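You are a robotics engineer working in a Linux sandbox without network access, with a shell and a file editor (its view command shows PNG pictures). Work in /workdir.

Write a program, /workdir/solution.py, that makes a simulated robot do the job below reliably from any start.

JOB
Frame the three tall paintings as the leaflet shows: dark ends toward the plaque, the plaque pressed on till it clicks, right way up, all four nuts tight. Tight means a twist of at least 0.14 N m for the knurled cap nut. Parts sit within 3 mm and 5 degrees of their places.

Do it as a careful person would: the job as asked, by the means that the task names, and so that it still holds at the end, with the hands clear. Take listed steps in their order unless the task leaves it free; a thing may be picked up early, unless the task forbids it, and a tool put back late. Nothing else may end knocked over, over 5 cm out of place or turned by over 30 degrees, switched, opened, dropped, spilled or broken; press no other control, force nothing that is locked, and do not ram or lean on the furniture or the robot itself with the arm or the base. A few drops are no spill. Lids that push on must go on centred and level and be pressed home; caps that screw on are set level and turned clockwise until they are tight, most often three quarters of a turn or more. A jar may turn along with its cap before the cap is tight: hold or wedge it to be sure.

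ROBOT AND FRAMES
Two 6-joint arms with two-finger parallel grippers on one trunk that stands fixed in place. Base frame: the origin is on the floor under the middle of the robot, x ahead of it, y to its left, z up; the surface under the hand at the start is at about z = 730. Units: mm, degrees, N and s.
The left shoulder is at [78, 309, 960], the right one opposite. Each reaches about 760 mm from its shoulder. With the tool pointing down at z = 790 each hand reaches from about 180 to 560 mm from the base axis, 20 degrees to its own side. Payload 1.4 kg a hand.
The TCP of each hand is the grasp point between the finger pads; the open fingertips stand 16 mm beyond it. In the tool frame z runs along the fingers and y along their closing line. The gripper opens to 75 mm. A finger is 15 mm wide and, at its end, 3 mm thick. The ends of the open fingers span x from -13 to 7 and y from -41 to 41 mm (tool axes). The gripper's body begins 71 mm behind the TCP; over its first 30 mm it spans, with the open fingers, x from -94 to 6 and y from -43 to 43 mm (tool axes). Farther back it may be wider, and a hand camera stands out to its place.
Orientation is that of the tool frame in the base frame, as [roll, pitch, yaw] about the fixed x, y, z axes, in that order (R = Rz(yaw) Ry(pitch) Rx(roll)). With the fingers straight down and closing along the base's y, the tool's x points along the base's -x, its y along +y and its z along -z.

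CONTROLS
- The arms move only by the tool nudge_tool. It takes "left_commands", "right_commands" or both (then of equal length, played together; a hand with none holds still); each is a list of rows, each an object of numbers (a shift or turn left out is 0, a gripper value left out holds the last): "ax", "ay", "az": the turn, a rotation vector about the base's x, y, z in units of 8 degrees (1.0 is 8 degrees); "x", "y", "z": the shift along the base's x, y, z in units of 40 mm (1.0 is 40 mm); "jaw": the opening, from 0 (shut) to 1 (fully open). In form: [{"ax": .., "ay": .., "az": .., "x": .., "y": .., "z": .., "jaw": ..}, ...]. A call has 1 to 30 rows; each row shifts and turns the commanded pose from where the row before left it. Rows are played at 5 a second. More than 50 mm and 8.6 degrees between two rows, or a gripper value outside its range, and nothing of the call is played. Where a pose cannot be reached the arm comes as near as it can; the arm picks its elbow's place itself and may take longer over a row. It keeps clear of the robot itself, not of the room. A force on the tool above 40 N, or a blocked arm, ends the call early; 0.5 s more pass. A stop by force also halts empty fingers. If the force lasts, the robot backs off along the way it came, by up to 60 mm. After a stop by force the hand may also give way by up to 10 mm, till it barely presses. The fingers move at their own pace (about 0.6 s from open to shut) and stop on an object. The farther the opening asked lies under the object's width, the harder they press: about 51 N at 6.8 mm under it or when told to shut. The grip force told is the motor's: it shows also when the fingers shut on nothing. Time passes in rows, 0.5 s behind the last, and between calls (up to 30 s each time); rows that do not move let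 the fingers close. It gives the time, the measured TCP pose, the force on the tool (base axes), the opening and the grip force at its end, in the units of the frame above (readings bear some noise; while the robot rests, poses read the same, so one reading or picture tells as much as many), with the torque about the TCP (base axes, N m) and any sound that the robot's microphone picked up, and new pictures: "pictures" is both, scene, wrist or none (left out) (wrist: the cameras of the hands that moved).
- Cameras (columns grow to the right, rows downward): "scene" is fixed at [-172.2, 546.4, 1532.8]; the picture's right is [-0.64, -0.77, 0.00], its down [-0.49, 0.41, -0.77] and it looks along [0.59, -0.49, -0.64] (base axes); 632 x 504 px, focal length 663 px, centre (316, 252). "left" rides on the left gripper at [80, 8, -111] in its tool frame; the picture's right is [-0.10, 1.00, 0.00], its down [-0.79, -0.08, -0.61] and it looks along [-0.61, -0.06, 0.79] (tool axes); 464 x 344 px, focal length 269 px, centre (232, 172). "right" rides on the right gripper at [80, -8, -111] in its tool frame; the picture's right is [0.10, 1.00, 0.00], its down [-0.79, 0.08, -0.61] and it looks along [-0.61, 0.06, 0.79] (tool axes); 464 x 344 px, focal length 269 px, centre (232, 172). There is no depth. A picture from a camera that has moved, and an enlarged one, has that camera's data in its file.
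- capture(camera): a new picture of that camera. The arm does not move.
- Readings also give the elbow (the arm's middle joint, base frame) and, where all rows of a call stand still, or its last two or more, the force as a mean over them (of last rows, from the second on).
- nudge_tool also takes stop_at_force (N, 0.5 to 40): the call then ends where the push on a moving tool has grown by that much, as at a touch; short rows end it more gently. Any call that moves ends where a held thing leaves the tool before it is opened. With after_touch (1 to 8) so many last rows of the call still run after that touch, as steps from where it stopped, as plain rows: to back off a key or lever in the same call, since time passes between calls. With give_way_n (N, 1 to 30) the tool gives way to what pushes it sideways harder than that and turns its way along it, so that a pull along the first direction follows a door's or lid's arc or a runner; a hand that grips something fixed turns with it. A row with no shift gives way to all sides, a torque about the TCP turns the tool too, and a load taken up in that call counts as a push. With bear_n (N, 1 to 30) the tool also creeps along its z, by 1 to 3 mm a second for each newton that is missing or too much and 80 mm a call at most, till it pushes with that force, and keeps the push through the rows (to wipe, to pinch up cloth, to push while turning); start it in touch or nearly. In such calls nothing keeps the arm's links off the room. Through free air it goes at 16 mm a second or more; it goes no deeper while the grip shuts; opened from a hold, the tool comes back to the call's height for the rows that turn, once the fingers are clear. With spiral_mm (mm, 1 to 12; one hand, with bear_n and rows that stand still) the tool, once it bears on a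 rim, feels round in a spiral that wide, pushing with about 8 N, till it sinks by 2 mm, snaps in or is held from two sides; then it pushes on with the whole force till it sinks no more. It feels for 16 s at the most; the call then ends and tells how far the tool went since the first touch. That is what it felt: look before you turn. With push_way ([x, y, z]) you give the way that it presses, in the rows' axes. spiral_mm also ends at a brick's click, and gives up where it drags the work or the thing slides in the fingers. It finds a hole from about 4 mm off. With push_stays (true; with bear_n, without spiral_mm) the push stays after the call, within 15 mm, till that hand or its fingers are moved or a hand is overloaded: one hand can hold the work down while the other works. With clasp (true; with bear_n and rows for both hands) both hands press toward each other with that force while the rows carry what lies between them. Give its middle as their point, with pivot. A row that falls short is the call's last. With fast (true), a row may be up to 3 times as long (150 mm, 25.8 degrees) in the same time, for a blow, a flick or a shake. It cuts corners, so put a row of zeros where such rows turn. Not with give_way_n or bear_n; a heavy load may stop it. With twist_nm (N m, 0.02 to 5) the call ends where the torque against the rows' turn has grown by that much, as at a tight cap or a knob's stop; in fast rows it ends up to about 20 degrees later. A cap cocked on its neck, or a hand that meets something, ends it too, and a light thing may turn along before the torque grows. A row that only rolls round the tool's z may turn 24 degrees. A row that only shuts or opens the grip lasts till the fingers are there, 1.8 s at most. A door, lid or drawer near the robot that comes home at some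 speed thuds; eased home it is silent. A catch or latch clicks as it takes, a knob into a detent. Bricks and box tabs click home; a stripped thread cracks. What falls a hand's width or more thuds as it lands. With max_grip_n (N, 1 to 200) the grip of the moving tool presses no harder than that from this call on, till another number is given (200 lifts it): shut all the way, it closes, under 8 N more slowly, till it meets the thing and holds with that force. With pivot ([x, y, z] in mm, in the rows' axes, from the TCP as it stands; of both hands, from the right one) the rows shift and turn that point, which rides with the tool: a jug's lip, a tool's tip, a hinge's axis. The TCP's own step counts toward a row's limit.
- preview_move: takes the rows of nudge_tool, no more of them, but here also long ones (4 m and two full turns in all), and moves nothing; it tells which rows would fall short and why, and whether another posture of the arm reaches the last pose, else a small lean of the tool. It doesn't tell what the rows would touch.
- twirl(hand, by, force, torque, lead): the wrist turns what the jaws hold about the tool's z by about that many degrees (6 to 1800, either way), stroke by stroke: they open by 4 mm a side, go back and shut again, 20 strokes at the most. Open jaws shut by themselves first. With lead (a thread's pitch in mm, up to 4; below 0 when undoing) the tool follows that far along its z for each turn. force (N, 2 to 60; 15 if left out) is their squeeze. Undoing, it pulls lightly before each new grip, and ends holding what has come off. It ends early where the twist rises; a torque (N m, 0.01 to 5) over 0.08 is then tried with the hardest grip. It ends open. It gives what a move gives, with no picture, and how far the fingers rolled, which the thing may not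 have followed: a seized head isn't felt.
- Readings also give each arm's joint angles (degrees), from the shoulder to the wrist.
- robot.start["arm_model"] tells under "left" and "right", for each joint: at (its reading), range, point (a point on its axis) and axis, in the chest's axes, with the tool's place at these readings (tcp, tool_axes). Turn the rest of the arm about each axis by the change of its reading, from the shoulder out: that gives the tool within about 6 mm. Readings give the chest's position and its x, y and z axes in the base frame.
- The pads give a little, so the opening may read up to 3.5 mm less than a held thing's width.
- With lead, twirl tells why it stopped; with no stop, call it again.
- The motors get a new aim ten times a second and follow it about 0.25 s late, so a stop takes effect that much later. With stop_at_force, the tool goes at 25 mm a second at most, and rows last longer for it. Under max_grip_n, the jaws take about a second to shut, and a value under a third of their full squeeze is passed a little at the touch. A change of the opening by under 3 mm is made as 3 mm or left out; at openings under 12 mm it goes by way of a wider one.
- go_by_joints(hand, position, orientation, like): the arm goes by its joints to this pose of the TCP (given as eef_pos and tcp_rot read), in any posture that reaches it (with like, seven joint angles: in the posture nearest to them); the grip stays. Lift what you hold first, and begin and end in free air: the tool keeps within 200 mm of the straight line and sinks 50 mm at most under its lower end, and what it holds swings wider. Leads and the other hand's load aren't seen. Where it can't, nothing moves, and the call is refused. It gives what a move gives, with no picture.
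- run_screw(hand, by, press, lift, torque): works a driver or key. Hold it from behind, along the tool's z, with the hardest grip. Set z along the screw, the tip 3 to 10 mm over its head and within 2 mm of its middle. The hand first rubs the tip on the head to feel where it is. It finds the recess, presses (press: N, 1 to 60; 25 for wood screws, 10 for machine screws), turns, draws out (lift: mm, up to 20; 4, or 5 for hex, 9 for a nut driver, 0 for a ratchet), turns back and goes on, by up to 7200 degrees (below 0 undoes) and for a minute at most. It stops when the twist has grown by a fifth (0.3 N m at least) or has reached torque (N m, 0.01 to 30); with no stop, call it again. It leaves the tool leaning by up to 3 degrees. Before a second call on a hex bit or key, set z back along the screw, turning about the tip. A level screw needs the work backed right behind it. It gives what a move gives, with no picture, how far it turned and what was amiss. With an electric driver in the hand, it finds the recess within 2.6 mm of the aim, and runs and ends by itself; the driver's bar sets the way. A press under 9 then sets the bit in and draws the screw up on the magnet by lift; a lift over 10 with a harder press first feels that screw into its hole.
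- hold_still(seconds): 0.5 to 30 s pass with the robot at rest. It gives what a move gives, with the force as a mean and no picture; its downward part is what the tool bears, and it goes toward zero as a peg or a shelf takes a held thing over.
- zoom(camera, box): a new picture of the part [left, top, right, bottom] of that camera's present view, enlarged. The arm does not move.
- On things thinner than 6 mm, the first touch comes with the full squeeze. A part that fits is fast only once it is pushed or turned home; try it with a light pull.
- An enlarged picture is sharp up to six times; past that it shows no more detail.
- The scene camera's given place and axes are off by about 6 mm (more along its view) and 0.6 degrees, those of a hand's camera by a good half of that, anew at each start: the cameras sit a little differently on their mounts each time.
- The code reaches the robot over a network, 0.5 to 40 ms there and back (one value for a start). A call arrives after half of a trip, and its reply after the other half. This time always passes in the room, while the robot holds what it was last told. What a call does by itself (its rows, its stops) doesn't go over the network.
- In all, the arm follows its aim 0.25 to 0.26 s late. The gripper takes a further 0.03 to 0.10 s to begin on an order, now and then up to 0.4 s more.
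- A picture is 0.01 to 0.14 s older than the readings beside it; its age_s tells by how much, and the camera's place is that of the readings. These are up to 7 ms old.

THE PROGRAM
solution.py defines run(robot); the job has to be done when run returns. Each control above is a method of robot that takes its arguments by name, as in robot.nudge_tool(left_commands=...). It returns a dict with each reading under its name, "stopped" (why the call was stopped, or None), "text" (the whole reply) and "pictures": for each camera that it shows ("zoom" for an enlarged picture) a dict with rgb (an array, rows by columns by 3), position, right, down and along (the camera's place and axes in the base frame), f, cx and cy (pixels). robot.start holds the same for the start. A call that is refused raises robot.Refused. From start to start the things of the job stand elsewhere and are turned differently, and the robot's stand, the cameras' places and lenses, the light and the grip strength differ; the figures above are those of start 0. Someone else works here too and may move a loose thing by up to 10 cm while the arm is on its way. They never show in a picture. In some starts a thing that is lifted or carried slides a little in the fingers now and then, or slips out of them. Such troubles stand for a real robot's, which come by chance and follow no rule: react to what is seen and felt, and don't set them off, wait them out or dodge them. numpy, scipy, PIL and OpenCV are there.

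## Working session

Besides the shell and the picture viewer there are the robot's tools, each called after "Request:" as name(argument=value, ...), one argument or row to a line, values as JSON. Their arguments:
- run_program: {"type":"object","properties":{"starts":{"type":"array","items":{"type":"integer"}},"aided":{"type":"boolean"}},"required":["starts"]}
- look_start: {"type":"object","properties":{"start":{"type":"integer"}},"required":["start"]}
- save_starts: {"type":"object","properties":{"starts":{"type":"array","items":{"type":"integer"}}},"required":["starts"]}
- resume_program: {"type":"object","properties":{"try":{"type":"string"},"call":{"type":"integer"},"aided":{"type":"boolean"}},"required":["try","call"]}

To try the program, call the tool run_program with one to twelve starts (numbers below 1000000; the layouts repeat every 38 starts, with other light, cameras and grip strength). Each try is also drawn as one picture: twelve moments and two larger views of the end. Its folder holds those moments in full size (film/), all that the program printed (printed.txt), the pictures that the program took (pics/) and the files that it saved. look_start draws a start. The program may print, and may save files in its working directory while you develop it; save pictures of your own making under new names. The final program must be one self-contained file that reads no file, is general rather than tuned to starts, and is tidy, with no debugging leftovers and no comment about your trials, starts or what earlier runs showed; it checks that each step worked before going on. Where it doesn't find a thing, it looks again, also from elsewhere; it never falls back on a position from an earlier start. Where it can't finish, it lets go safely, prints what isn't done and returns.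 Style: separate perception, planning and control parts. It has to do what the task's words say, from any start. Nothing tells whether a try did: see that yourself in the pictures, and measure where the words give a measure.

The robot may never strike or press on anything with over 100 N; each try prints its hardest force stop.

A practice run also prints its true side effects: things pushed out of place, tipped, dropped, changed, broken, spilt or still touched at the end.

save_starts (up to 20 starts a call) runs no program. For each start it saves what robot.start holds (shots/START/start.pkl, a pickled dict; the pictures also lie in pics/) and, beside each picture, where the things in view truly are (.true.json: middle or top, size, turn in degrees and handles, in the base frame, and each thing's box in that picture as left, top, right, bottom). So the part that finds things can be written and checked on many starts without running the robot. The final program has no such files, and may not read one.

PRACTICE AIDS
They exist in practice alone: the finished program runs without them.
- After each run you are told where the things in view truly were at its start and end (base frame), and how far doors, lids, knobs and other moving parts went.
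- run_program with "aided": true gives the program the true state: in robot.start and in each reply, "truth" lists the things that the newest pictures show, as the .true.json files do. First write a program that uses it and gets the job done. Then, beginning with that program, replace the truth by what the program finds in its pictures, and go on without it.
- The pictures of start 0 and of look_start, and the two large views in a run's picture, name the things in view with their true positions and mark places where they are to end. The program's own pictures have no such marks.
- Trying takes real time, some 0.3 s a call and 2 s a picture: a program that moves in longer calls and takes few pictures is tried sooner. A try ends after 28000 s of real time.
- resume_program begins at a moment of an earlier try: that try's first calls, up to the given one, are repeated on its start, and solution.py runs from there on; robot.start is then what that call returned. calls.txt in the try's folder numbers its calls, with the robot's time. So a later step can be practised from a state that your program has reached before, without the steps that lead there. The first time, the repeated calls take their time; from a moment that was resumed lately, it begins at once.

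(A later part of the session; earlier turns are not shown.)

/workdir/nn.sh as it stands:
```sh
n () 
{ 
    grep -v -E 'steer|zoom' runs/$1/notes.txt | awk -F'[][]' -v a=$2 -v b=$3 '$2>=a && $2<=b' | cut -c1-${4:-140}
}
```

```bash
cd /workdir && sed -n 1,345p src/h_job.py
```

```text
# ======================================================================
# Looking about: where to point the cameras, and what to conclude
# ======================================================================

# Points on the right half of the table that the survey looks at, with the hand's yaw and lean; the left half mirrors them.
SURVEY = [(330, -430, -20, -15), (520, -430, -10, 0), (520, -220, 5, 0), (330, -220, 10, -15), (350, -20, 30, -10),
          (500, 0, 30, 0), (440, 0, 85, -20), (450, -130, 85, -20), (460, -260, 85, -20), (460, -380, 80, -20),
          (440, -490, 70, -20)]


class Lookout:
    def __init__(self, world, arms):
        self.world, self.arms = world, arms

    def survey(self, shift=0):
        views = []
        for hand in sorted(BASES, key=lambda hand: hand != self.arms.hand):
            side = 1 if hand == 'right' else -1
            self.arms.use(hand)
            for x, y, yaw, lean in SURVEY:
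                T = vantage(self.world, hand, np.array([x + shift, y * side, TABLE_Z + 15]), yaw * side, lean, 290)
                if T is not None:
                    self.arms.travel(T, opening=FULL_OPENING)
                    views.append(self.arms.look())
        return views

    def calibrate(self, views):
        """Learns the cameras' places and colour casts and the arms' errors. Returns whether the board was there for it."""
        world = self.world
        own = {hand: [view for view in views if view.hand == hand] for hand in BASES}
        for hand in BASES:
            world.fit_mount(own[hand])
        if find_board(world, views):
            world.casts = {hand: colour_cast([world.aim(view) for view in own[hand]], world.board) for hand in BASES}
        return bool(world.casts)

    def take_stock(self):
        """Finds the board, the parts and what stands around them. Returns whether there is a board to work on."""
        world, views = self.world, []
        for shift in (0, 50, -40):
            views += self.survey(shift)
            if (world.casts or self.calibrate(views)) and find_fixtures(world, views):
                for _ in range(2):
                    find_parts(world, views, lacking(world))
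                find_fixtures(world, views)
                if not lacking(world):
                    break
        for thing in world.loose_parts():
            feel_ground(world, thing)
        return world.table is not None

    def look_at(self, point, distance, turn=0):
        """A view of a point, with the working hand if that is near enough, else with the other; or None."""
        def remoteness(hand):
            return np.linalg.norm(point[:2] - BASES[hand][:2]) - 150 * (hand == self.arms.hand)

        for hand in sorted(BASES, key=remoteness):
            x, y, _ = point - BASES[hand]
            T = vantage(self.world, hand, point, np.degrees(np.arctan2(y, x)) + turn, 0, distance)
            if T is not None:
                self.arms.use(hand)
                self.arms.travel(T, opening=FULL_OPENING)
                return self.arms.look()
        return None

    def pictures(self, thing, view=None):
        """A view from where the hand is and, of a small thing, an enlarged one."""
        view = view or self.arms.look()
        return [view] + ([self.arms.close_up(view, thing.middle, 2.2)] if thing.shape.size[0] < 70 else [])

    def watch(self, thing, views=None):
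        """Observes a thing, the board with its parts and what is near the hand. Returns the thing's match."""
        world, assembly = self.world, self.world.assembly()
        shown = assembly + [other for other in world.things if other not in assembly
                            and (other is thing or np.linalg.norm(other.middle - self.arms.tool.T[:3, 3]) < 150)]
        for other in shown:
            world.loosen(other, other.slack() * 0.04 ** 2)
        tallies = world.absorb(views or self.pictures(thing), shown, restless=True)
        tallies[0] = tallies[:len(assembly)].sum(0)
        return match_of(tallies[shown.index(thing)])

    def track(self, thing, views=None):
        """Observes a thing that must show, and looks farther afield if it doesn't match. Returns whether it is seen."""
        views = views or self.pictures(thing)
        for widen in (0, 5):
            self.world.loosen(thing, thing.slack() * widen)
            if (self.watch(thing, views) or 0) > least_match(thing.kind):
                return True
        return False

    def examine(self, thing):
        """Looks from close by, and from several sides if need be, how a loose part lies. Returns whether it is there."""
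        world, views = self.world, []
        least, thing.sought = least_match(thing.kind) + 0.1 * (not thing.sought), False
        for turn in (0, 60, -60, 30, -30):
            view = self.look_at(thing.middle, 170 + thing.shape.size[0] / 3, turn)
            if view is None:
                continue
            pictures = self.pictures(thing, view)
            self.watch(thing, pictures)
            views, others = [world.aim(view) for view in views + pictures[-1:]], world.bodies(thing)
            known = agreement(views, thing.kind, thing.T, others)
            match, T = identify(views, thing.kind, (*thing.middle[:2], yaw_of(thing.T)), others, lowest(thing.kind, thing.T) - TABLE_Z)
            note('examine', thing.kind, thing.middle, tilt_of(thing.T), len(views), known, match, tilt_of(T), T[:3, 3])
            plain = tilt_of(thing.T) < 5 and known > max(match - 0.02, least + 0.05)
            if len(views) < (1 + (thing.kind == 'nut') if plain else 3):
                continue
            if max(known, match) < least:
                return False
            if match > known + 0.02:
                refit(world, views, thing, T)
            if orient(world, views, thing):
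                feel_ground(world, thing)
                return True
        return False

    def look_around(self, point):
        spots = [(0, 0, 0), (-70, 0, 0), (0, 90, 50), (70, 0, 0), (0, -90, -50)]
        views = [self.look_at(np.array([point[0] + x, point[1] + y, TABLE_Z + 15]), 270, turn) for x, y, turn in spots]
        return [view for view in views if view]

    def keep_board(self):
        """Makes sure of the board's place, and searches for it if it has been moved."""
        board = self.world.board
        view = self.look_at(board.middle, 290)
        if view and self.track(board, [view]):
            return
        note('board lost')
        if not (find_board(self.world, self.look_around(board.middle)) or find_board(self.world, self.survey())):
            raise Setback("the board can't be found")

    def search(self, kind, near=None):
        """Looks for a loose part around a point, then everywhere. Returns whether it was found."""
        world, count = self.world, len(self.world.things)
        for wide in (False, True) if near is not None else (True,):
            if wide:
                views, area = self.survey(np.random.uniform(-40, 50)), True
            else:
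                views, area = self.look_around(near), np.hypot(MAP_X - near[0], MAP_Y - near[1]) < 190
            find_parts(world, views, [kind], area, (TRAY_TOP / 2, PEG_TOP, PAINTING_TOP))
            if len(world.things) > count:
                world.things[-1].sought = True
                note('found', kind, world.things[-1].middle, tilt_of(world.things[-1].T), wide)
                return True
        return False

    def nut_height(self, nut):
        """How high a nut that the hand hovers over stands above its seat."""
        world = self.world
        world.loosen(nut, nut.doubt((0.1, 0.1, 0.5, 0.3, 0.3, 0)))
        world.loosen(world.board, world.board.slack() * 0.03)
        if (self.watch(nut) or 0) < least_match('nut'):
            world.put(nut, None, nut.T, found_spread('nut'))
            raise Setback("the nut isn't seen on its stud")
        return nut.local[2, 3] - NUT_SEAT

    def doubtful(self):
        """Looks the frame over from three sides. Returns the fitted parts that don't show where they should."""
        parts = self.world.assembly()
        views = [self.look_at(self.world.board.middle, 270, turn) for turn in (0, 55, -55)]
        tallies = self.world.absorb([view for view in views if view], parts, restless=True)
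        note('final', [match_of(tally) for tally in tallies])
        return [part for part, tally in zip(parts, tallies) if tally[1] > 60 and match_of(tally) < 0.25]

    def seated(self, thing, slot):
        """Looks, from here and from aside, whether a part that was let go sits in its slot."""
        self.watch(thing)
        for turn in (50, -50):
            view = self.look_at(thing.middle, 190 + thing.shape.size[0] / 3, turn)
            match = view and self.watch(thing, [view])
            note('seated?', match, offset(self.world, thing, nearest_place(self.world, slot, thing.T)))
            if (match or 0) > least_match(thing.kind) + 0.1 and sits_in(self.world, thing, slot):
                return True
        return False


# ======================================================================
# Handling: taking, setting down and fitting the parts
# ======================================================================


# The squeeze (N) with which nuts are turned, and the twist (N m) beyond that of free turning that shows them tight.
TURNING_GRIP, TIGHT_TWIST = 36.0, 0.18
# Where a part is aimed at each attempt, in mm: along the fingers' pads, across them, and the swing of its ends.
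AIMS = [(0, 0, 0), (0, 0, 0), (0.8, 0, 0), (-0.8, 0, 0), (0, 0.5, 0.4), (0, -0.5, -0.4), (1.4, 0.2, -0.4), (-1.4, -0.2, 0.4)]


class Fitter:
    def __init__(self, world, arms, lookout):
        self.world, self.arms, self.lookout = world, arms, lookout
        self.held, self.grasp, self.origin = None, None, None
        self.caught, self.clicked = False, False

    def follow(self, thing, planned):
        """Looks at a thing that the hand is about to take; if it shows, it must still be where the plan had it."""
        match = self.lookout.watch(thing)
        note('follow', match, step_between(planned, thing.T))
        if match is not None and match < least_match(thing.kind) or np.linalg.norm(thing.T[:3, 3] - planned[:3, 3]) > 8:
            raise Setback(f'the {thing.kind} is no longer where it was')

    def close_on(self, thing, grasp, lift):
        arms, planned = self.arms, thing.T

        def above(height):
            return raised(levelled(thing) @ grasp.local, height)

        arms.use(grasp.hand)
        arms.travel(above(lift), opening=grasp.opening)
        self.follow(thing, planned)
        arms.glide(above(21))
        gap, along = (grasp.opening - grasp.width) / 2, 1.5 if thing.kind == 'nut' else 3
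        for height, tolerances in ((16, (4, gap / 3, 3)), (0, (along, max(gap / 2, 1.5), 1.5))):
            self.follow(thing, planned)
            arms.servo(above(height), pad_gauge(above(height), tolerances))
        self.follow(thing, planned)
        if arms.miss(above(0), pad_gauge(above(0), (along + 3, gap + 1, 4))) > 1:
            raise Setback(f"the fingers didn't get around the {thing.kind}")
        self.pinch(thing, grasp)

    def pinch(self, thing, grasp, squeeze=200):
        self.arms.grip(0, squeeze)
        if not -4.5 < self.arms.opening - grasp.width < 2.5:
            note('grip', self.arms.opening - grasp.width)
            self.arms.grip(grasp.opening)
            raise Setback(f'the fingers missed the {thing.kind}')

    def hold(self, thing, grasp):
        """Takes in that the thing now rides with the hand, squared up between the fingers."""
        tool, nominal = self.arms.tool, inv(grasp.local)
        step = step_between(nominal, inv(tool.T) @ thing.T) * (1, 0, 1, 0, 1, 0)
        self.world.put(thing, tool, moved(nominal, step), (0.7, 0.25, 0.45, 0.5, 0.7, 0.4), PAD)
        self.held, self.grasp, self.caught = thing, grasp, False

    def pick(self, thing, grasp):
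        lift = carry_lift(thing.kind, thing.T)
        thing.tried.append(grasp)
        self.close_on(thing, grasp, lift)
        self.origin = thing.T
        self.hold(thing, grasp)
        self.arms.withdraw(lift)
        self.check_hold()

    def hand_over(self, meeting, grasp):
        """Holds the part still in the air, and has the other hand take it."""
        arms, thing, giver = self.arms, self.held, self.arms.hand
        arms.travel(meeting @ inv(thing.local), thing)
        self.check_hold()
        arms.use(grasp.hand, park=False)
        try:
            self.close_on(thing, grasp, HANDOVER_LIFT)
        except Setback:
            arms.glide(raised(meeting @ grasp.local, HANDOVER_LIFT))
            arms.use(giver)
            raise
        self.hold(thing, grasp)
        arms.use(giver, park=False)
        try:
            arms.grip(45)
            arms.glide(arms.tool.T @ pose(-BACK_OFF * EZ))
        finally:
            arms.use(grasp.hand)
        self.check_hold()

    def check_hold(self):
        """Looks at the held part, which may have slid in the fingers or out of them."""
        thing = self.held
        if self.arms.opening < self.grasp.width - 6:
            raise Setback(f'the {thing.kind} slipped out of the fingers')
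        if not self.lookout.track(thing):
            raise Setback(f"the {thing.kind} doesn't sit well in the fingers")

    def carry(self, goal):
        self.arms.travel(raised(goal, carry_lift(self.held.kind, goal)) @ inv(self.held.local), self.held)

    def release(self):
        """Opens the fingers as far as there is room and lifts the hand."""
        arms, thing = self.arms, self.held
        arms.grip(Scene(self.world, thing).best_opening(arms.tool.T, self.grasp.width)[1])
        self.world.put(thing, None, fallen(thing.kind, thing.T), found_spread(thing.kind))
        self.held = None
        arms.withdraw(carry_lift(thing.kind, thing.T))

    def set_down(self, goal):
        arms, thing = self.arms, self.held
        self.carry(goal)
        self.lookout.watch(thing)
        arms.glide(raised(goal, 9) @ inv(thing.local))
        T = raised(goal, 3) @ inv(thing.local)
        arms.servo(T, pad_gauge(T, (4, 4, 2)), 2)
        arms.press(lowest(thing.kind, thing.T) - lowest(thing.kind, goal) + 1.5, 0, thing.T)
        note('set down', step_between(goal, thing.T))
        self.release()

    def let_go(self):
        """After a setback: lifts the hand, and puts what it still holds in a free place or back where it came from."""
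        arms, thing = self.arms, self.held
        if thing and arms.opening < 5:
            T, self.held = thing.T, None
            self.world.put(thing, None, flat_pose(*T[:2, 3], TABLE_Z + TRAY_TOP / 2, yaw_of(T)), found_spread(thing.kind))
        elif thing and self.caught:
            self.release()
        elif not thing and arms.squeeze > 5:
            arms.grip(arms.opening + 10)
        height = apply(arms.tool.T, finger_points(FULL_OPENING))[:, 2].min() - TABLE_Z - 15 * bool(self.held)
        if height < CARRY_HEIGHT - 5:
            arms.withdraw(max(CARRY_HEIGHT - height, 20))
        if self.held:
            self.put_aside()

    def put_aside(self):
        """Sets the held part down where it came from or, if the hand can't do that, in a free place."""
        world, thing = self.world, self.held
        grasp = [self.grasp._replace(local=inv(thing.local))]
        leg = Scene(world, thing).best_leg(grasp, [self.origin]) or plan_rest(world, thing, grasp, as_it_lies(thing))
        self.set_down(leg.goal if leg else self.origin)

    def slide_board(self, leg):
        arms, board = self.arms, self.world.board
        self.close_on(board, leg.grasp, 50)
        held = inv(arms.tool.T) @ board.T
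        try:
            T = leg.goal @ inv(held)
            arms.glide(T, pace=8)
            arms.glide(shifted(T, (T[:3, 3] - arms.tool.T[:3, 3]) * (1, 1, 0)), pace=8)
        finally:
            arms.grip(FULL_OPENING)
            T = arms.tool.T @ held
            self.world.put(board, None, flat_pose(*T[:2, 3], TABLE_Z, yaw_of(T)), (3, 3, 0.15, 0.05, 0.05, 3))
        arms.withdraw(55)

    def land(self, slot, place, aim, beyond=2.5):
        """Holds the part just over what it goes onto, off by aim, and lowers it that far beyond the first touch."""
        world, arms, thing = self.world, self.arms, self.held
        entry, half = slot.entry - place[2, 3], thing.shape.size[0] / 2 - 9
        tolerances = (0.6, 0.6, 2.2, 1.5, min(1.5, 70 / (half + 1)), min(5, 32 / (half + 1)))
        slant = arms.slant(world.board.T @ raised(place, entry))
        (low, high), astray = end_heights(world, thing, place), np.hypot(*offset(world, thing, place)[:2]) > 7
        if astray and low < entry + 6:
            arms.glide(raised(arms.tool.T, entry + 14 - low))
        if astray or abs(high - entry - 3) > 9:
            arms.glide(raised(world.board.T @ place, entry + 11) @ inv(thing.local))
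            self.check_hold()
        for looks in range(4):
```

```bash
cd /workdir && sed -n 346,670p src/h_job.py
```

```text
            goal = shifted(world.board.T @ place @ aim, (*4 * slant, entry + 4))
            T = goal @ inv(thing.local)
            measure = gauge(T, goal, tolerances, slant)
            if looks and arms.miss(T, measure) < 1.3:
                break
            arms.servo(T, measure, 4)
            self.check_hold()
        arms.press(offset(world, thing, place)[2] - entry + beyond, 2, thing.T)
        self.feel_pivot()

    def gauge_nut(self, slot, place, across):
        """Rests the held nut's rim on the tip of its stud. That tells its distance, which the camera judges poorly."""
        world, nut = self.world, self.held
        self.land(slot, place, pose(5 * across), beyond=4)
        miss = slot.entry - place[2, 3] - offset(world, nut, place)[2]
        ray = np.r_[unit(nut.local[:3, 3] - world.cameras[self.arms.hand].local[:3, 3]), 0, 0, 0]
        if abs(miss) < 3.5:
            world.loosen(nut, 4 * np.outer(ray, ray))
            world.constrain(nut, np.eye(6)[2] * miss, (999, 999, 0.2, 999, 999, 999))
        note('gauged', miss, offset(world, nut, place))

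    def went_on(self, slot, place):
        """Whether the part that has landed has sunk onto its pegs, pins or studs, if need be after a shake."""
        def sunk():
            return slot.entry - place[2, 3] - end_heights(self.world, self.held, place)[1] > (1.8 if slot.kind == 'nut' else 2.5)

        if not sunk():
            self.arms.press(1, 3, self.held.T, shake=True)
            self.feel_pivot()
        return sunk()

    def feel_pivot(self):
        """Looks at the held part after a push, which may have tipped it in the fingers."""
        self.world.loosen(self.held, self.held.doubt((0.2, 0, 0.2, 0, 1, 0), PAD))
        self.check_hold()

    def lower(self, place):
        """Follows pegs or studs down. Returns whether both ends of the part came along."""
        world, arms, thing = self.world, self.arms, self.held
        while (height := offset(world, thing, place)[2]) > 3.5:
            arms.glide(raised(world.board.T @ place, max(height - 13, 0)) @ inv(thing.local), pace=5)
            if offset(world, thing, place)[2] > max(height - 9, 2.5):
                arms.press(2, 3, thing.T, shake=True)
            self.feel_pivot()
            if end_heights(world, thing, place)[1] > max(height - 2.5, 4):
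                return False
        return True

    def press_home(self):
        """Presses the plaque ever harder until it clicks. Returns whether it did."""
        snaps = self.arms.snaps
        for force in (10, 15, 19, 23, 27, 32):
            with contextlib.suppress(Setback):
                self.arms.press(0.5, force, self.held.T)
            self.caught = self.clicked = self.arms.snaps > snaps
            if self.clicked:
                break
        return self.clicked

    def stroke(self, nut, turn, limit=None, drag=np.zeros(3)):
        """Turns the gripped nut clockwise; given a limit, in short steps until that twist is held. Returns the twists."""
        arms, T, centre = self.arms, self.arms.tool.T, nut.T[:3, 3]
        step, rate, twists = turn / (turn // 15 if limit else 1), drag / turn - EZ * PITCH / 360, []
        with contextlib.suppress(Setback):
            for done in np.arange(0, turn - 1, step):
                arms.swivel(shifted(swung(T, centre, -done), done * rate), centre + done * rate, -step, step * rate)
                twists.append(arms.twist)
                if limit and np.sum(np.array(twists) > limit) == 3:
                    break
        return np.array(twists)

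    def tighten(self, nut):
        """Screws a nut down, stroke by stroke, until it resists. The grip slips well before the thread could strip."""
        world, arms, plan = self.world, self.arms, plan_stroke(self.world, nut)
        if plan is None:
            raise Setback("a nut can't be reached for turning")
        grasp, turn = plan
        note('strokes', grasp.hand, turn, round(np.degrees(np.arcsin(grasp.local[2, 0]))))

        def above(height):
            return raised(flat_pose(*nut.T[:3, 3], yaw) @ grasp.local, height)

        yaw, home, recent = yaw_of(levelled(nut)), None, int(np.ceil(900 / turn))
        heights, idle, resisted = [], [0.1], 0
        arms.use(grasp.hand)
        arms.travel(above(25), opening=grasp.opening)
        while len(heights) < 6 * recent:
            heights.append(self.lookout.nut_height(nut))
            stalled = len(heights) > recent and heights[-1 - recent] - heights[-1] < 0.6
            low = heights[-1] < max(2.5, heights[0] - 3)
            if stalled and not low:
                raise Setback("a nut doesn't run down its stud")
            # A stroke that is off centre drags the light frame along; the next one drags it back.
            home = nut.middle if home is None else home
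            drag = np.clip(0.7 * (home - nut.middle), -3.5, 3.5) * (1, 1, 0)
            arms.servo(above(np.clip(1.5 - heights[-1], -1.5, 0.7)), pad_gauge(above(0), (1.5, 2, 1.5), tilt=1.8))
            self.pinch(nut, grasp, TURNING_GRIP * (1.4 if stalled else 1))
            limit = np.median(idle) + TIGHT_TWIST if low else None
            twists = self.stroke(nut, turn, limit, drag)
            note('stroke', heights[-1], twists, arms.opening, yaw_of(world.board.T), drag[:2])
            arms.grip(grasp.opening)
            if low:
                resisted += np.sum(twists > limit)
            else:
                idle += list(twists)
            if resisted >= 3 or low and np.sum(twists > limit) >= 2:
                world.loosen(world.board, world.board.slack() * 0.2)
                arms.withdraw(30)
                self.lookout.nut_height(nut)
                return
            turned = wrap(yaw_of(above(0)) - yaw_of(arms.tool.T) - 120) + 120
            arms.steer(raised(arms.tool.T, 7), pad_gauge(arms.tool.T, (2, 2, 3)))
            arms.swivel(swung(above(7), nut.middle, -turned), nut.middle, turned)
            arms.sync(arms.command)
        raise Setback("a nut doesn't get tight")

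    def drive_home(self, place):
        """Takes a part that has gone on the rest of its way, or a nut onto its thread. Returns whether that worked."""
        arms, thing = self.arms, self.held
        if thing.kind == 'nut':
            turn = free_turn(Scene(self.world, thing), arms.hand, arms.tool.T, thing.middle, arms.opening + 2)
            self.caught = True
            self.stroke(thing, max(turn, 20))
            return True
        if not self.lower(place):
            return False
        if thing.kind == 'plaque':
            return self.press_home()
        arms.press(1, 2, thing.T)
        return True

    def fit(self, slot, goal):
        """Puts the held part into its slot and lets go."""
        world, arms, thing = self.world, self.arms, self.held
        place = nearest_place(world, slot, goal)
        self.carry(world.board.T @ place)
        if not self.lookout.track(world.board):
            raise Setback('the board is no longer where it was')
        self.check_hold()
        across = unit((inv(world.board.T @ place) @ arms.tool.T)[:3, 1] * (1, 1, 0))
        drift = np.zeros(3)
        for attempt, (ahead, aside, swing) in enumerate(AIMS):
            if not Scene(world, thing).allows(arms.hand, world.board.T @ place @ inv(thing.local), self.grasp.width):
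                raise Setback(f'the {thing.kind} has slid too far in the fingers')
            if slot.kind == 'nut' and attempt % 4 == 0:
                self.gauge_nut(slot, place, across)
            aim = ahead * np.cross(across, EZ) + aside * across
            self.land(slot, place, flat_pose(*aim - drift, np.degrees(swing / max(thing.shape.size[0] / 2, 30))))
            drift = np.clip(drift + 0.5 * (offset(world, thing, place)[:3] - aim) * (1, 1, 0), -1.5, 1.5)
            if self.went_on(slot, place) and self.drive_home(place):
                break
            note('RETRY')
        else:
            raise Setback(f"the {thing.kind} won't go on")
        self.release()
        if slot.kind == 'nut':
            world.put(thing, world.board, raised(slot.local, THREAD_LENGTH), (0.3, 0.3, 0.7, 0.5, 0.5, 0.1))
        else:
            world.put(thing, world.board, place, (0.8, 0.8, 0.7, 0.5, 0.4, 0.5))


# ======================================================================
# The job
# ======================================================================


class Job:
    def __init__(self, robot):
        self.world = World()
        self.arms = Arms(robot, self.world)
        self.lookout = Lookout(self.world, self.arms)
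        self.fitter = Fitter(self.world, self.arms, self.lookout)
        self.mishaps = Setback, robot.Refused, ValueError, IndexError
        self.filled = 0

    def persist(self, step, *arguments, tries=10):
        """Repeats a step, which returns whether it is through, and recovers from setbacks. Returns whether it got through."""
        unsure = False
        for _ in range(tries):
            try:
                if unsure:
                    self.fitter.let_go()
                    self.lookout.keep_board()
                    unsure = False
                if step(*arguments):
                    return True
            except self.mishaps as setback:
                unsure = True
                note('SETBACK', setback)
                print('Trying again:', setback)
        return False

    def seek(self, thing):
        """Forgets how a loose part lay, and searches for it."""
        self.world.things.remove(thing)
        self.lookout.search(thing.kind, thing.middle)

    def confirmed(self, thing):
        """Whether a loose part lies where it is known to be; if not, it is searched for."""
        there = self.lookout.examine(thing)
        if not there:
            self.seek(thing)
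        return there

    def move(self, thing, leg):
        """Sets a loose part down elsewhere."""
        self.fitter.pick(thing, leg.grasp)
        thing.relayed = upright(thing)
        if leg.taker:
            self.fitter.hand_over(leg.goal, leg.taker)
            self.fitter.put_aside()
        else:
            self.fitter.set_down(leg.goal)
        thing.tried.clear()
        self.lookout.watch(thing)

    def clear_away(self, thing, way):
        """Moves a loose part out of the way, a list of bodies."""
        if self.confirmed(thing):
            leg = plan_rest(self.world, thing, Scene(self.world, thing).picks(), as_it_lies(thing), keep_out=way)
            if leg is None:
                raise Setback(f"the {thing.kind} can't be taken out of the way")
            note('=====', thing.kind, leg.grasp.hand, False, leg.cost, leg.goal[:3, 3], tilt_of(leg.goal))
            self.move(thing, leg)

    def bring_board_near(self):
        """One step towards a board within easy reach: a part out of its way, or the slide itself."""
        world = self.world
        goal = working_pose(world)
        step = step_between(world.board.T, goal)
        note('board', world.board.T[:3, 3], yaw_of(world.board.T), step)
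        if np.linalg.norm(step[:2]) < 18 and abs(step[5]) < 9:
            return True
        way = board_hull(world.board.T, goal)
        for thing in world.loose_parts():
            if Scene.gap([(shape, inv(T)) for shape, T in way], apply(thing.T, thing.shape.points) * (1, 1, 0) + EZ * (TABLE_Z + 5)) < 5:
                self.clear_away(thing, way)
                return False
        leg = plan_slide(world, goal)
        if leg is None:
            raise Setback("the board's pegs are out of reach")
        self.fitter.slide_board(leg)
        self.lookout.watch(world.board)
        return False

    def bring(self, slot):
        """One leg of a part's way into the slot. Returns the part once it sits there."""
        world, goal = self.world, self.world.board.T @ slot.local
        parts = [thing for thing in world.things if thing.kind == slot.kind and not thing.fitted]
        if not parts:
            self.lookout.search(slot.kind)
            return None
        for thing in sorted(parts, key=lambda thing: turn_of(thing, goal)):
            if thing.parent is None and not self.confirmed(thing):
                return None
            if sits_in(world, thing, slot) and (slot.kind != 'plaque' or self.fitter.clicked):
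                local = inv(world.board.T) @ thing.T
                world.put(thing, world.board, raised(slot.local, local[2, 3] - NUT_SEAT) if slot.kind == 'nut' else local, (0.5,) * 6)
                return thing
            leg, final = plan_leg(world, thing, slot)
            if leg:
                break
        else:
            neighbour = crowding(world, thing)
            if neighbour is None:
                raise Setback(f'no {slot.kind} can be taken')
            self.clear_away(neighbour, [(block_shape(thing.shape.size + (30, 30, 0), 1000), thing.T)])
            return None
        note('=====', slot.kind, leg.grasp.hand, final, leg.cost, leg.grasp.opening, round(np.degrees(np.arcsin(leg.grasp.local[2, 0]))), leg.goal[:3, 3], tilt_of(leg.goal))
        if not final:
            self.move(thing, leg)
            return None
        self.fitter.pick(thing, leg.grasp)
        self.fitter.fit(slot, leg.goal)
        if slot.kind == 'nut' or self.lookout.seated(thing, slot) or slot.kind == 'plaque':
            return thing
        world.put(thing, None, thing.T, found_spread(thing.kind))
        raise Setback(f"the {slot.kind} doesn't sit right")

    def fill(self, slot):
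        """One step towards a slot that is filled for good. Returns whether it is."""
        world, thing = self.world, self.bring(slot)
        if thing is None:
            return False
        if slot.kind == 'nut':
            self.fitter.tighten(thing)
        if slot.kind.endswith('painting'):
            cleats = [other for other in world.things if other.kind == 'cleat']
            world.things.remove(min(cleats, key=lambda cleat: np.linalg.norm(cleat.middle - thing.middle)))
        thing.fitted = True
        self.filled += 1
        return True

    def work(self):
        """Does the leaflet's steps in their order, as far as they succeed."""
        self.arms.park_both()
        if not self.persist(self.lookout.take_stock, tries=2):
            return
        self.persist(self.bring_board_near)
        for slot in SLOTS:
            if not self.persist(self.fill, slot, tries=12):
                return

    def inspect(self):
        """Returns what isn't done, or doesn't look so."""
        faults = [f"a {slot.kind} isn't fitted" for slot in SLOTS[self.filled:]]
        if self.filled:
            with contextlib.suppress(*self.mishaps):
                faults += [f"a {part.kind} isn't seen in its place" for part in self.lookout.doubtful()]
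        return faults

    def retire(self):
        """Puts down whatever is still held and takes the hands clear."""
        for step in (self.fitter.let_go, self.fitter.let_go, self.arms.park):
            with contextlib.suppress(*self.mishaps):
                step()


def run(robot):
    job = Job(robot)
    job.work()
    job.retire()
    faults = job.inspect()
    job.retire()
    print('Not done: ' + '; '.join(faults) if faults else 'The triptych is framed.')
```

```bash
cd /workdir && source nn.sh; ls runs/035_start101 | head -60 | tr '\n' ' '; n 035_start101 770 1000 200
```

```text
calls.txt ck_119.pkl ck_1190.pkl ck_1443.pkl ck_173.pkl ck_1911.pkl ck_220.pkl ck_268.pkl ck_311.pkl ck_364.pkl ck_443.pkl ck_551.pkl ck_610.pkl ck_677.pkl ck_738.pkl ck_786.pkl ck_97.pkl film film.png log.pkl notes.txt over.pkl pics printed.txt solution.py [771] landed 0.75 [-0.58  0.1  18.12  0.37  0.88 -0.06] [-0.21 -0.51 -0.8   0.09]
[773] sink 0.76 [-0.2   0.57  5.32  0.22 -0.1  -0.09] [-0.29 -0.6  -0.94  0.09]
[775] sink 0.75 [-0.33  0.55 -0.79  0.29  0.12 -0.13] [-0.34 -0.61 -0.93  0.09]
[786] seated? 0.74 [ 0.04  0.4   0.04  0.17 -0.29  0.02]
[786] CHECKPOINT short rail t 959.5 cpu 68.12
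[791] examine nut [486.68 197.62 746.18] 0.13 1 0.48 0.48 0.63 [487.22 197.95 737.15]
[796] examine nut [486.67 197.64 746.19] 0.14 2 0.54 0.54 0.71 [486.98 197.94 737.58]
[796]    ground nut [-0.19  0.09 -0.11]
[796] ===== nut left True 2.71 33.0 -32 [477.68 -93.16 764.91] 0.04
[802] follow 0.62 [-0.16 -0.05  0.09 -0.   -0.    0.  ]
[805] follow 0.56 [-0.18 -0.02  0.1   0.   -0.01  0.  ]
[809] follow 0.55 [-0.17 -0.05  0.11  0.03 -0.01 -0.  ]
[813] follow 0.46 [-0.27 -0.01  0.12  0.08 -0.02 -0.  ]
[820] lifted 0.57  [ 0.3  -0.15  0.68  0.02]
[821] !! nudge_tool stopped in row 10 (left hand): the held thing left the tool; the commanded pose is now the measured one ['stopped in row 10 (left hand): the held thing left the tool; the commanded
[823] SETBACK the arm was stopped (stopped in row 10 (left hand): the held thing left the tool; the commanded pose is now the measured one)
[832] examine nut [498.16 125.99 742.  ] 0.0 1 0.34 0.34 28.61 [500.9  122.74 736.1 ]
[837] examine nut [498.16 125.99 742.  ] 0.0 2 0.38 0.4 0.42 [497.72 124.47 734.4 ]
[842] examine nut [498.16 125.99 742.  ] 0.0 3 0.17 0.44 88.93 [484.69 124.91 744.24]
[847] examine nut [574.79 193.7  746.31] 0.35 1 0.73 0.73 0.69 [575.09 194.06 738.32]
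[852] examine nut [574.84 193.65 746.29] 0.34 2 0.72 0.73 1.19 [575.44 193.89 737.77]
[852]    ground nut [-0.29 -0.24 -0.24]
[852] ===== nut left True 2.72 33.0 -32 [477.66 -93.01 764.88] 0.05
[857] follow 0.55 [-0.17 -0.03  0.05  0.01 -0.   -0.  ]
[860] follow 0.52 [-0.13  0.02  0.06  0.02 -0.   -0.  ]
[863] follow 0.5 [-0.12  0.04  0.08  0.04  0.   -0.  ]
[870] follow 0.49 [-0.31 -0.02  0.1   0.09  0.02 -0.  ]
[870] SETBACK the fingers didn't get around the nut
[882] examine nut [492.71 125.14 744.37] 88.94 1 0.0 0.05 93.4 [487.06 130.72 744.84]
[887] examine nut [492.73 125.14 744.37] 88.94 2 0.0 0.05 93.39 [487.06 130.8  744.83]
[892] examine nut [492.35 125.9  744.06] 89.82 3 0.38 0.51 89.15 [495.54 127.21 741.63]
[892]    ground nut [-1.99  0.   -0.74]
[897] examine nut [574.71 193.66 746.35] 0.27 1 0.7 0.71 0.89 [575.08 193.71 738.01]
[902] examine nut [574.78 193.61 746.35] 0.27 2 0.7 0.72 1.05 [575.13 193.68 737.83]
[902]    ground nut [-0.35 -0.21 -0.17]
[902] ===== nut left True 2.94 33.0 -32 [477.76 -93.   764.85] 0.07
[907] follow 0.58 [-0.06  0.12  0.   -0.    0.    0.  ]
[910] follow 0.54 [-0.09  0.19  0.    0.01  0.01  0.  ]
[913] follow 0.54 [-0.12  0.34  0.01  0.    0.02  0.  ]
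[916] follow 0.51 [-0.17  0.33  0.01  0.    0.04  0.  ]
[923] lifted 0.64  [-1.31 -0.15 -0.39  0.02]
[929] over 0.65 [-0.27  2.68 27.21  0.15  0.55  0.23] [-1.14 -0.13 -0.09  0.01]
[932] align 0.62 [ 0.82  1.73 22.64  0.03  0.62  0.22] [-1.07 -0.15  0.13  0.01]
[935] align 0.53 [ 1.47  4.57 12.08  0.86  0.95  1.17] [-1.02 -0.13  0.4   0.01]
[938] landed 0.5 [0.36 5.04 9.05 1.14 1.72 1.08] [-0.92 -0.13  0.95  0.01]
[938] gauged 0.15 [0.12 5.09 9.19 1.14 1.72 1.08]
[944] align 0.57 [ 1.04 -0.63 14.05 -0.31  1.86  0.26] [-0.75 -0.33  1.29  0.01]
[950] align 0.56 [ 1.18 -1.92 14.14 -0.26  2.04 -0.94] [-0.75 -0.3   1.46  0.01]
[956] align 0.55 [ 0.85 -1.78 13.91 -0.04  2.17 -1.85] [-0.75 -0.29  1.55  0.01]
[962] align 0.6 [ 1.92 -0.45 14.04 -0.18  1.95 -0.17] [-0.76 -0.27  1.63  0.  ]
[965] landed 0.49 [-0.31 -0.5   6.08  0.09  2.77 -0.39] [-0.71 -0.23  1.78 -0.01]
[971] strokes right 190 0
[989] stroke 5.18 [0.05] 17.0 -91.94 [0. 0.]
```

```bash
cd /workdir && source nn.sh; n 035_start101 1400 2600 170 | grep -v -E 'follow|align' | cut -c1-150 | head -150
```

```text
[1422] stroke 2.34 [0.08 0.08 0.12 0.13 0.1  0.11 0.11 0.05 0.09 0.11 0.14 0.21] 17.0 -91.16 [0.85 0.66]
[1436] stroke 2.04 [0.29 0.42 0.31] 18.1 -91.04 [1.05 0.77]
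[1443] CHECKPOINT tight t 1909.7 cpu 128.77
[1448] examine nut [487.79 126.88 739.67] 89.98 1 0.0 0.23 80.71 [494.2  133.65 738.91]
[1453] examine nut [487.78 126.89 739.68] 89.98 2 0.0 0.14 92.25 [481.82 133.18 739.79]
[1458] examine nut [487.79 126.88 739.68] 89.98 3 0.55 0.75 90.68 [494.55 127.2  739.9 ]
[1458]    ground nut [-0.3  -0.02  0.71]
[1463] examine nut [446.31 228.17 746.16] 0.34 1 0.5 0.5 0.36 [446.4  228.   737.69]
[1468] examine nut [446.21 228.13 746.15] 0.36 2 0.53 0.52 0.91 [446.39 227.99 737.75]
[1468]    ground nut [-0.15  0.01 -0.36]
[1468] ===== nut left True 0.94 33.0 -8 [484.3  128.58 764.6 ] 0.08
[1490] lifted 0.55  [0.89 0.92 0.76 0.01]
[1496] over 0.5 [ 1.2   0.72 28.06  0.4   0.03 -0.01] [0.99 0.88 1.03 0.02]
[1507] landed 0.43 [ 4.57  0.3   9.79  0.93 -1.27 -1.1 ] [1.07 0.59 1.2  0.05]
[1507] gauged -0.59 [ 4.53 -0.16  9.21  0.92 -1.27 -1.1 ]
[1517] landed 0.46 [ 0.1   0.09  8.62  0.73 -0.35 -0.35] [0.79 0.92 0.95 0.07]
[1520] shaken 0.49 [ 0.37 -0.52  6.67  0.6  -0.54 -0.45] [0.84 0.79 0.8  0.08]
[1526] strokes left 190 0
[1538] stroke 6.19 [0.09] 17.8 -90.95 [0. 0.]
[1554] stroke 6.19 [0.06] 17.0 -91.1 [-0.41 -0.14]
[1566] stroke 5.96 [0.06] 17.0 -91.17 [-0.62 -0.08]
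[1582] stroke 5.76 [0.11] 17.0 -91.24 [-0.84  0.26]
[1598] stroke 5.49 [0.07] 17.0 -91.29 [-1.02  0.34]
[1610] stroke 5.1 [0.07] 17.0 -91.26 [-1.1   0.45]
[1622] stroke 4.78 [0.04] 17.0 -91.24 [-1.15  0.58]
[1637] stroke 4.48 [0.09] 17.0 -91.17 [-0.96  0.56]
[1651] stroke 4.14 [0.03] 17.0 -91.36 [-1.38  1.11]
[1663] stroke 3.9 [0.09] 17.0 -91.45 [-1.55  1.04]
[1676] stroke 3.72 [0.12] 17.0 -91.55 [-1.92  1.22]
[1689] stroke 3.5 [0.24] 18.1 -91.68 [-2.15  1.36]
[1702] stroke 3.5 [0.27] 18.1 -91.77 [-2.26  1.46]
[1715] stroke 3.45 [0.25] 18.1 -91.76 [-2.36  1.61]
[1723] SETBACK a nut doesn't run down its stud
[1730] strokes left 190 0
[1743] stroke 2.9 [0.29] 17.8 -91.84 [0. 0.]
[1755] stroke 2.71 [0.26] 18.1 -91.73 [ 0.23 -0.26]
[1768] stroke 2.69 [0.29] 17.8 -91.88 [-0.01 -0.17]
[1780] stroke 2.72 [0.26] 17.8 -91.88 [-0.05 -0.23]
[1792] stroke 2.77 [0.27] 17.8 -91.98 [-0.22  0.01]
[1800] SETBACK a nut doesn't run down its stud
[1807] strokes left 190 0
[1816] stroke 2.6 [0.29] 17.8 -92.03 [0. 0.]
[1832] stroke 2.57 [0.31] 17.8 -91.99 [-0.05 -0.35]
[1844] stroke 2.57 [0.33] 17.8 -92.03 [-0.09 -0.14]
[1859] stroke 2.61 [0.33] 17.8 -92.08 [-0.29 -0.38]
[1871] stroke 2.73 [0.31] 17.8 -92.01 [-0.39 -0.46]
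[1879] SETBACK a nut doesn't run down its stud
[1886] strokes left 190 0
[1904] stroke 2.41 [0.27 0.08 0.37 0.27 0.02 0.37 0.22 0.14 0.42] 17.6 -92.16 [0. 0.]
[1911] CHECKPOINT tight t 2672.9 cpu 158.3
[1916] examine nut [486.47 126.77 739.53] 90.03 1 0.0 0.25 76.23 [495.08 132.56 740.59]
[1921] examine nut [486.48 126.77 739.53] 90.03 2 0.0 0.39 28.85 [488.09 125.41 734.14]
[1926] examine nut [486.46 126.77 739.53] 90.03 3 0.0 0.29 77.34 [493.32 132.16 739.85]
[1946] found nut [529.31 151.25 736.69] 176.11 False
[1951] examine nut [529.48 151.35 736.94] 176.55 1 0.93 0.88 177.79 [529.14 151.   746.44]
[1956] examine nut [528.88 151.55 737.67] 177.13 2 0.87 0.83 177.24 [529.32 150.99 746.11]
[1961] examine nut [528.78 151.6  737.64] 177.45 3 0.89 0.83 178.83 [529.6  150.97 745.58]
[1961]    ground nut [ 0.36 -1.71 -1.89]
[1961] ===== nut left False 7.17 29.0 24 [553.98 142.57 743.94] 124.8
[1985] lifted 0.57  [ 0.41  0.35 -0.43 -0.01]
[1994] set down [-1.53 -0.88  2.36  0.33 -0.21  0.26]
[2006] examine nut [552.68 134.96 741.64] 125.15 1 0.02 0.62 1.99 [553.12 126.93 733.79]
[2011]    jumped nut 0.04 0.44 [ 2.98  6.05  1.19  0.82  0.52 -0.51]
[2011] examine nut [555.73 140.95 742.43] 125.68 2 0.15 0.17 91.35 [554.56 135.68 740.61]
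[2016]    jumped nut 0.14 0.46 [-5.26  3.8  12.09 -0.34 -0.46  0.32]
[2016] examine nut [551.85 132.98 744.93] 125.53 3 0.11 0.84 178.91 [553.53 126.72 744.8 ]
[2016]    ground nut [ 1.16 -0.   -1.17]
[2016] ===== nut left False 6.91 33.0 24 [554.   126.56 743.95] 124.91
[2037] lifted 0.61  [ 0.74 -0.04 -0.01  0.01]
[2045] set down [-3.54 -0.18  1.    0.39  0.21  0.28]
[2057] examine nut [550.65 119.82 740.37] 125.33 1 0.01 0.84 177.64 [549.28 111.22 746.28]
[2062] examine nut [550.65 119.82 740.37] 125.33 2 0.02 0.85 177.84 [550.42 110.68 745.05]
[2067] examine nut [549.6  117.98 742.24] 124.46 3 0.09 0.84 178.94 [551.02 111.   744.76]
[2067]    ground nut [ 1.14 -0.35 -1.37]
[2067] ===== nut left False 7.84 33.0 24 [554.   126.56 743.95] 124.9
[2089] lifted 0.64  [-0.69 -0.54 -0.39  0.01]
[2098] set down [-0.4   0.9   1.02  1.16 -0.69  0.36]
[2110] examine nut [553.89 121.21 740.4 ] 126.05 1 0.02 0.85 177.64 [554.01 113.47 746.85]
[2115] examine nut [553.89 121.21 740.4 ] 126.05 2 0.02 0.86 178.22 [555.37 112.83 745.39]
[2120] examine nut [554.44 119.49 742.34] 125.14 3 0.08 0.85 179.05 [555.82 113.01 745.06]
[2120]    ground nut [ 0.88 -0.18 -1.16]
[2120] ===== nut left False 7.39 33.0 24 [554.   126.56 743.95] 124.91
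[2141] lifted 0.64  [ 0.54 -0.2  -0.22  0.01]
[2149] set down [-2.34  0.18  0.98  0.38 -0.44  0.26]
[2161] examine nut [551.65 119.92 740.51] 125.3 1 0.02 0.67 2.69 [551.62 111.81 734.15]
[2166] examine nut [551.65 119.92 740.51] 125.3 2 0.02 0.84 178.34 [552.19 111.63 745.44]
[2171]    jumped nut 0.37 0.52 [-1.34  3.35  9.47 -0.18 -0.66  0.63]
[2171] examine nut [551.47 114.43 742.37] 125.37 3 0.16 0.84 179.24 [552.47 111.67 745.13]
[2171]    ground nut [ 0.83 -0.27 -0.98]
[2171] ===== nut left False 7.84 33.0 24 [554.   110.56 743.95] 124.93
[2192] lifted 0.62  [0.04 0.81 0.09 0.02]
[2201] set down [-1.36  2.04  1.29  1.24  0.26  0.39]
[2213] examine nut [552.64 105.95 740.68] 126.18 1 0.01 0.85 177.51 [552.03  99.16 746.82]
[2218] examine nut [552.64 105.95 740.68] 126.18 2 0.02 0.86 178.34 [553.27  98.5  745.26]
[2223] examine nut [551.92 104.64 742.18] 125.75 3 0.06 0.85 178.95 [553.08  98.67 745.55]
[2223]    ground nut [ 0.42 -0.4  -1.11]
[2223] ===== nut left False 6.98 33.0 24 [554.   110.56 743.95] 124.92
[2246] lifted 0.67  [0.66 0.42 0.01 0.  ]
[2254] set down [-2.83 -0.16  1.04  0.12 -0.29  0.13]
[2266] examine nut [551.05 103.38 740.55] 125.05 1 0.02 0.68 2.55 [551.45  95.62 734.09]
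[2271] examine nut [551.05 103.38 740.55] 125.05 2 0.02 0.86 178.42 [552.02  95.25 745.28]
[2276] examine nut [551.05 103.38 740.55] 125.05 3 0.02 0.86 178.92 [552.02  95.2  745.35]
[2276]    ground nut [ 0.61 -0.39 -1.09]
[2276] ===== nut left False 7.01 33.0 24 [554.    94.56 743.95] 124.92
[2298] lifted 0.64  [ 0.41 -1.83  0.13  0.01]
[2306] set down [-2.24  1.21  1.03  1.65  0.51  0.06]
[2313]    jumped nut 0.05 0.44 [  2.8   -9.56 -12.43   0.03   0.03  -0.07]
[2318] examine nut [553.1   79.28 737.69] 126.52 1 0.16 0.84 178.61 [553.58  81.06 744.36]
[2323] examine nut [553.16  79.3  737.72] 126.51 2 0.15 0.85 178.59 [552.44  81.66 745.33]
[2328] examine nut [552.92  79.37 737.86] 126.74 3 0.17 0.85 179.2 [552.69  81.55 745.33]
[2328]    ground nut [ 0.63 -0.23 -0.89]
[2328] ===== nut left False 7.04 33.0 24 [554.    94.56 743.95] 124.93
[2351] lifted 0.66  [-0.44 -1.78 -0.37 -0.01]
[2359] set down [-0.66 -0.15  1.48  0.29 -0.59 -0.01]
[2371] examine nut [553.43  87.49 740.86] 125.24 1 -0.01 0.49 27.4 [552.39  78.48 736.59]
[2376] examine nut [553.43  87.49 740.86] 125.24 2 0.02 0.53 19.86 [553.1   79.02 734.85]
[2381] examine nut [553.43  87.49 740.86] 125.24 3 0.03 0.54 19.77 [552.88  79.13 734.9 ]
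[2381] ===== nut left False 9.88 33.0 -12 [554.  120.  729.9] 0.0
[2406] lifted 0.62  [-0.58 -1.08  2.44  0.  ]
[2414] set down [-1.55 -0.92  3.1   0.36 -0.61 -0.1 ]
[2426] examine nut [553.94 119.76 741.84] 0.34 1 0.63 0.84 178.07 [553.83 119.89 745.72]
[2431] examine nut [553.81 119.82 741.79] 0.85 2 0.66 0.86 178.38 [553.68 119.9  745.42]
[2436] examine nut [553.61 119.79 741.98] 0.56 3 0.68 0.85 179.26 [553.81 119.75 745.45]
[2436]    ground nut [ 0.52 -0.16 -1.  ]
[2436] ===== nut left False 7.38 33.0 24 [554.   126.56 743.95] 124.92
[2461] lifted 0.64  [ 0.82  1.67 -0.23  0.02]
[2469] set down [-3.26  0.25  0.37  0.4  -0.04  0.22]
[2481] examine nut [550.99 120.25 739.81] 125.21 1 0.01 0.83 177.7 [551.37 113.11 746.87]
[2486] examine nut [550.99 120.25 739.81] 125.21 2 0.01 0.84 178.71 [553.01 112.3  745.06]
[2491]    jumped nut 0.37 0.51 [-0.29  4.47 11.22 -0.21 -0.72  0.69]
[2491] examine nut [551.96 114.16 741.99] 125.4 3 0.2 0.84 179.08 [552.86 112.22 745.24]
[2491]    ground nut [ 0.66 -0.12 -0.97]
[2491] ===== nut left False 7.84 33.0 24 [554.   126.56 743.95] 124.93
[2513] lifted 0.62  [-1.04  0.39 -0.51  0.02]
[2521] set down [-3.18  0.37  0.91  0.31  0.19  0.23]
[2543] final [np.float64(0.8167555956078543), np.float64(0.6616581601021853), np.float64(0.6959272837240265), np.float64(0.7591214876563463), np.float
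[2546] GAVE UP ["a nut isn't fitted"]
```

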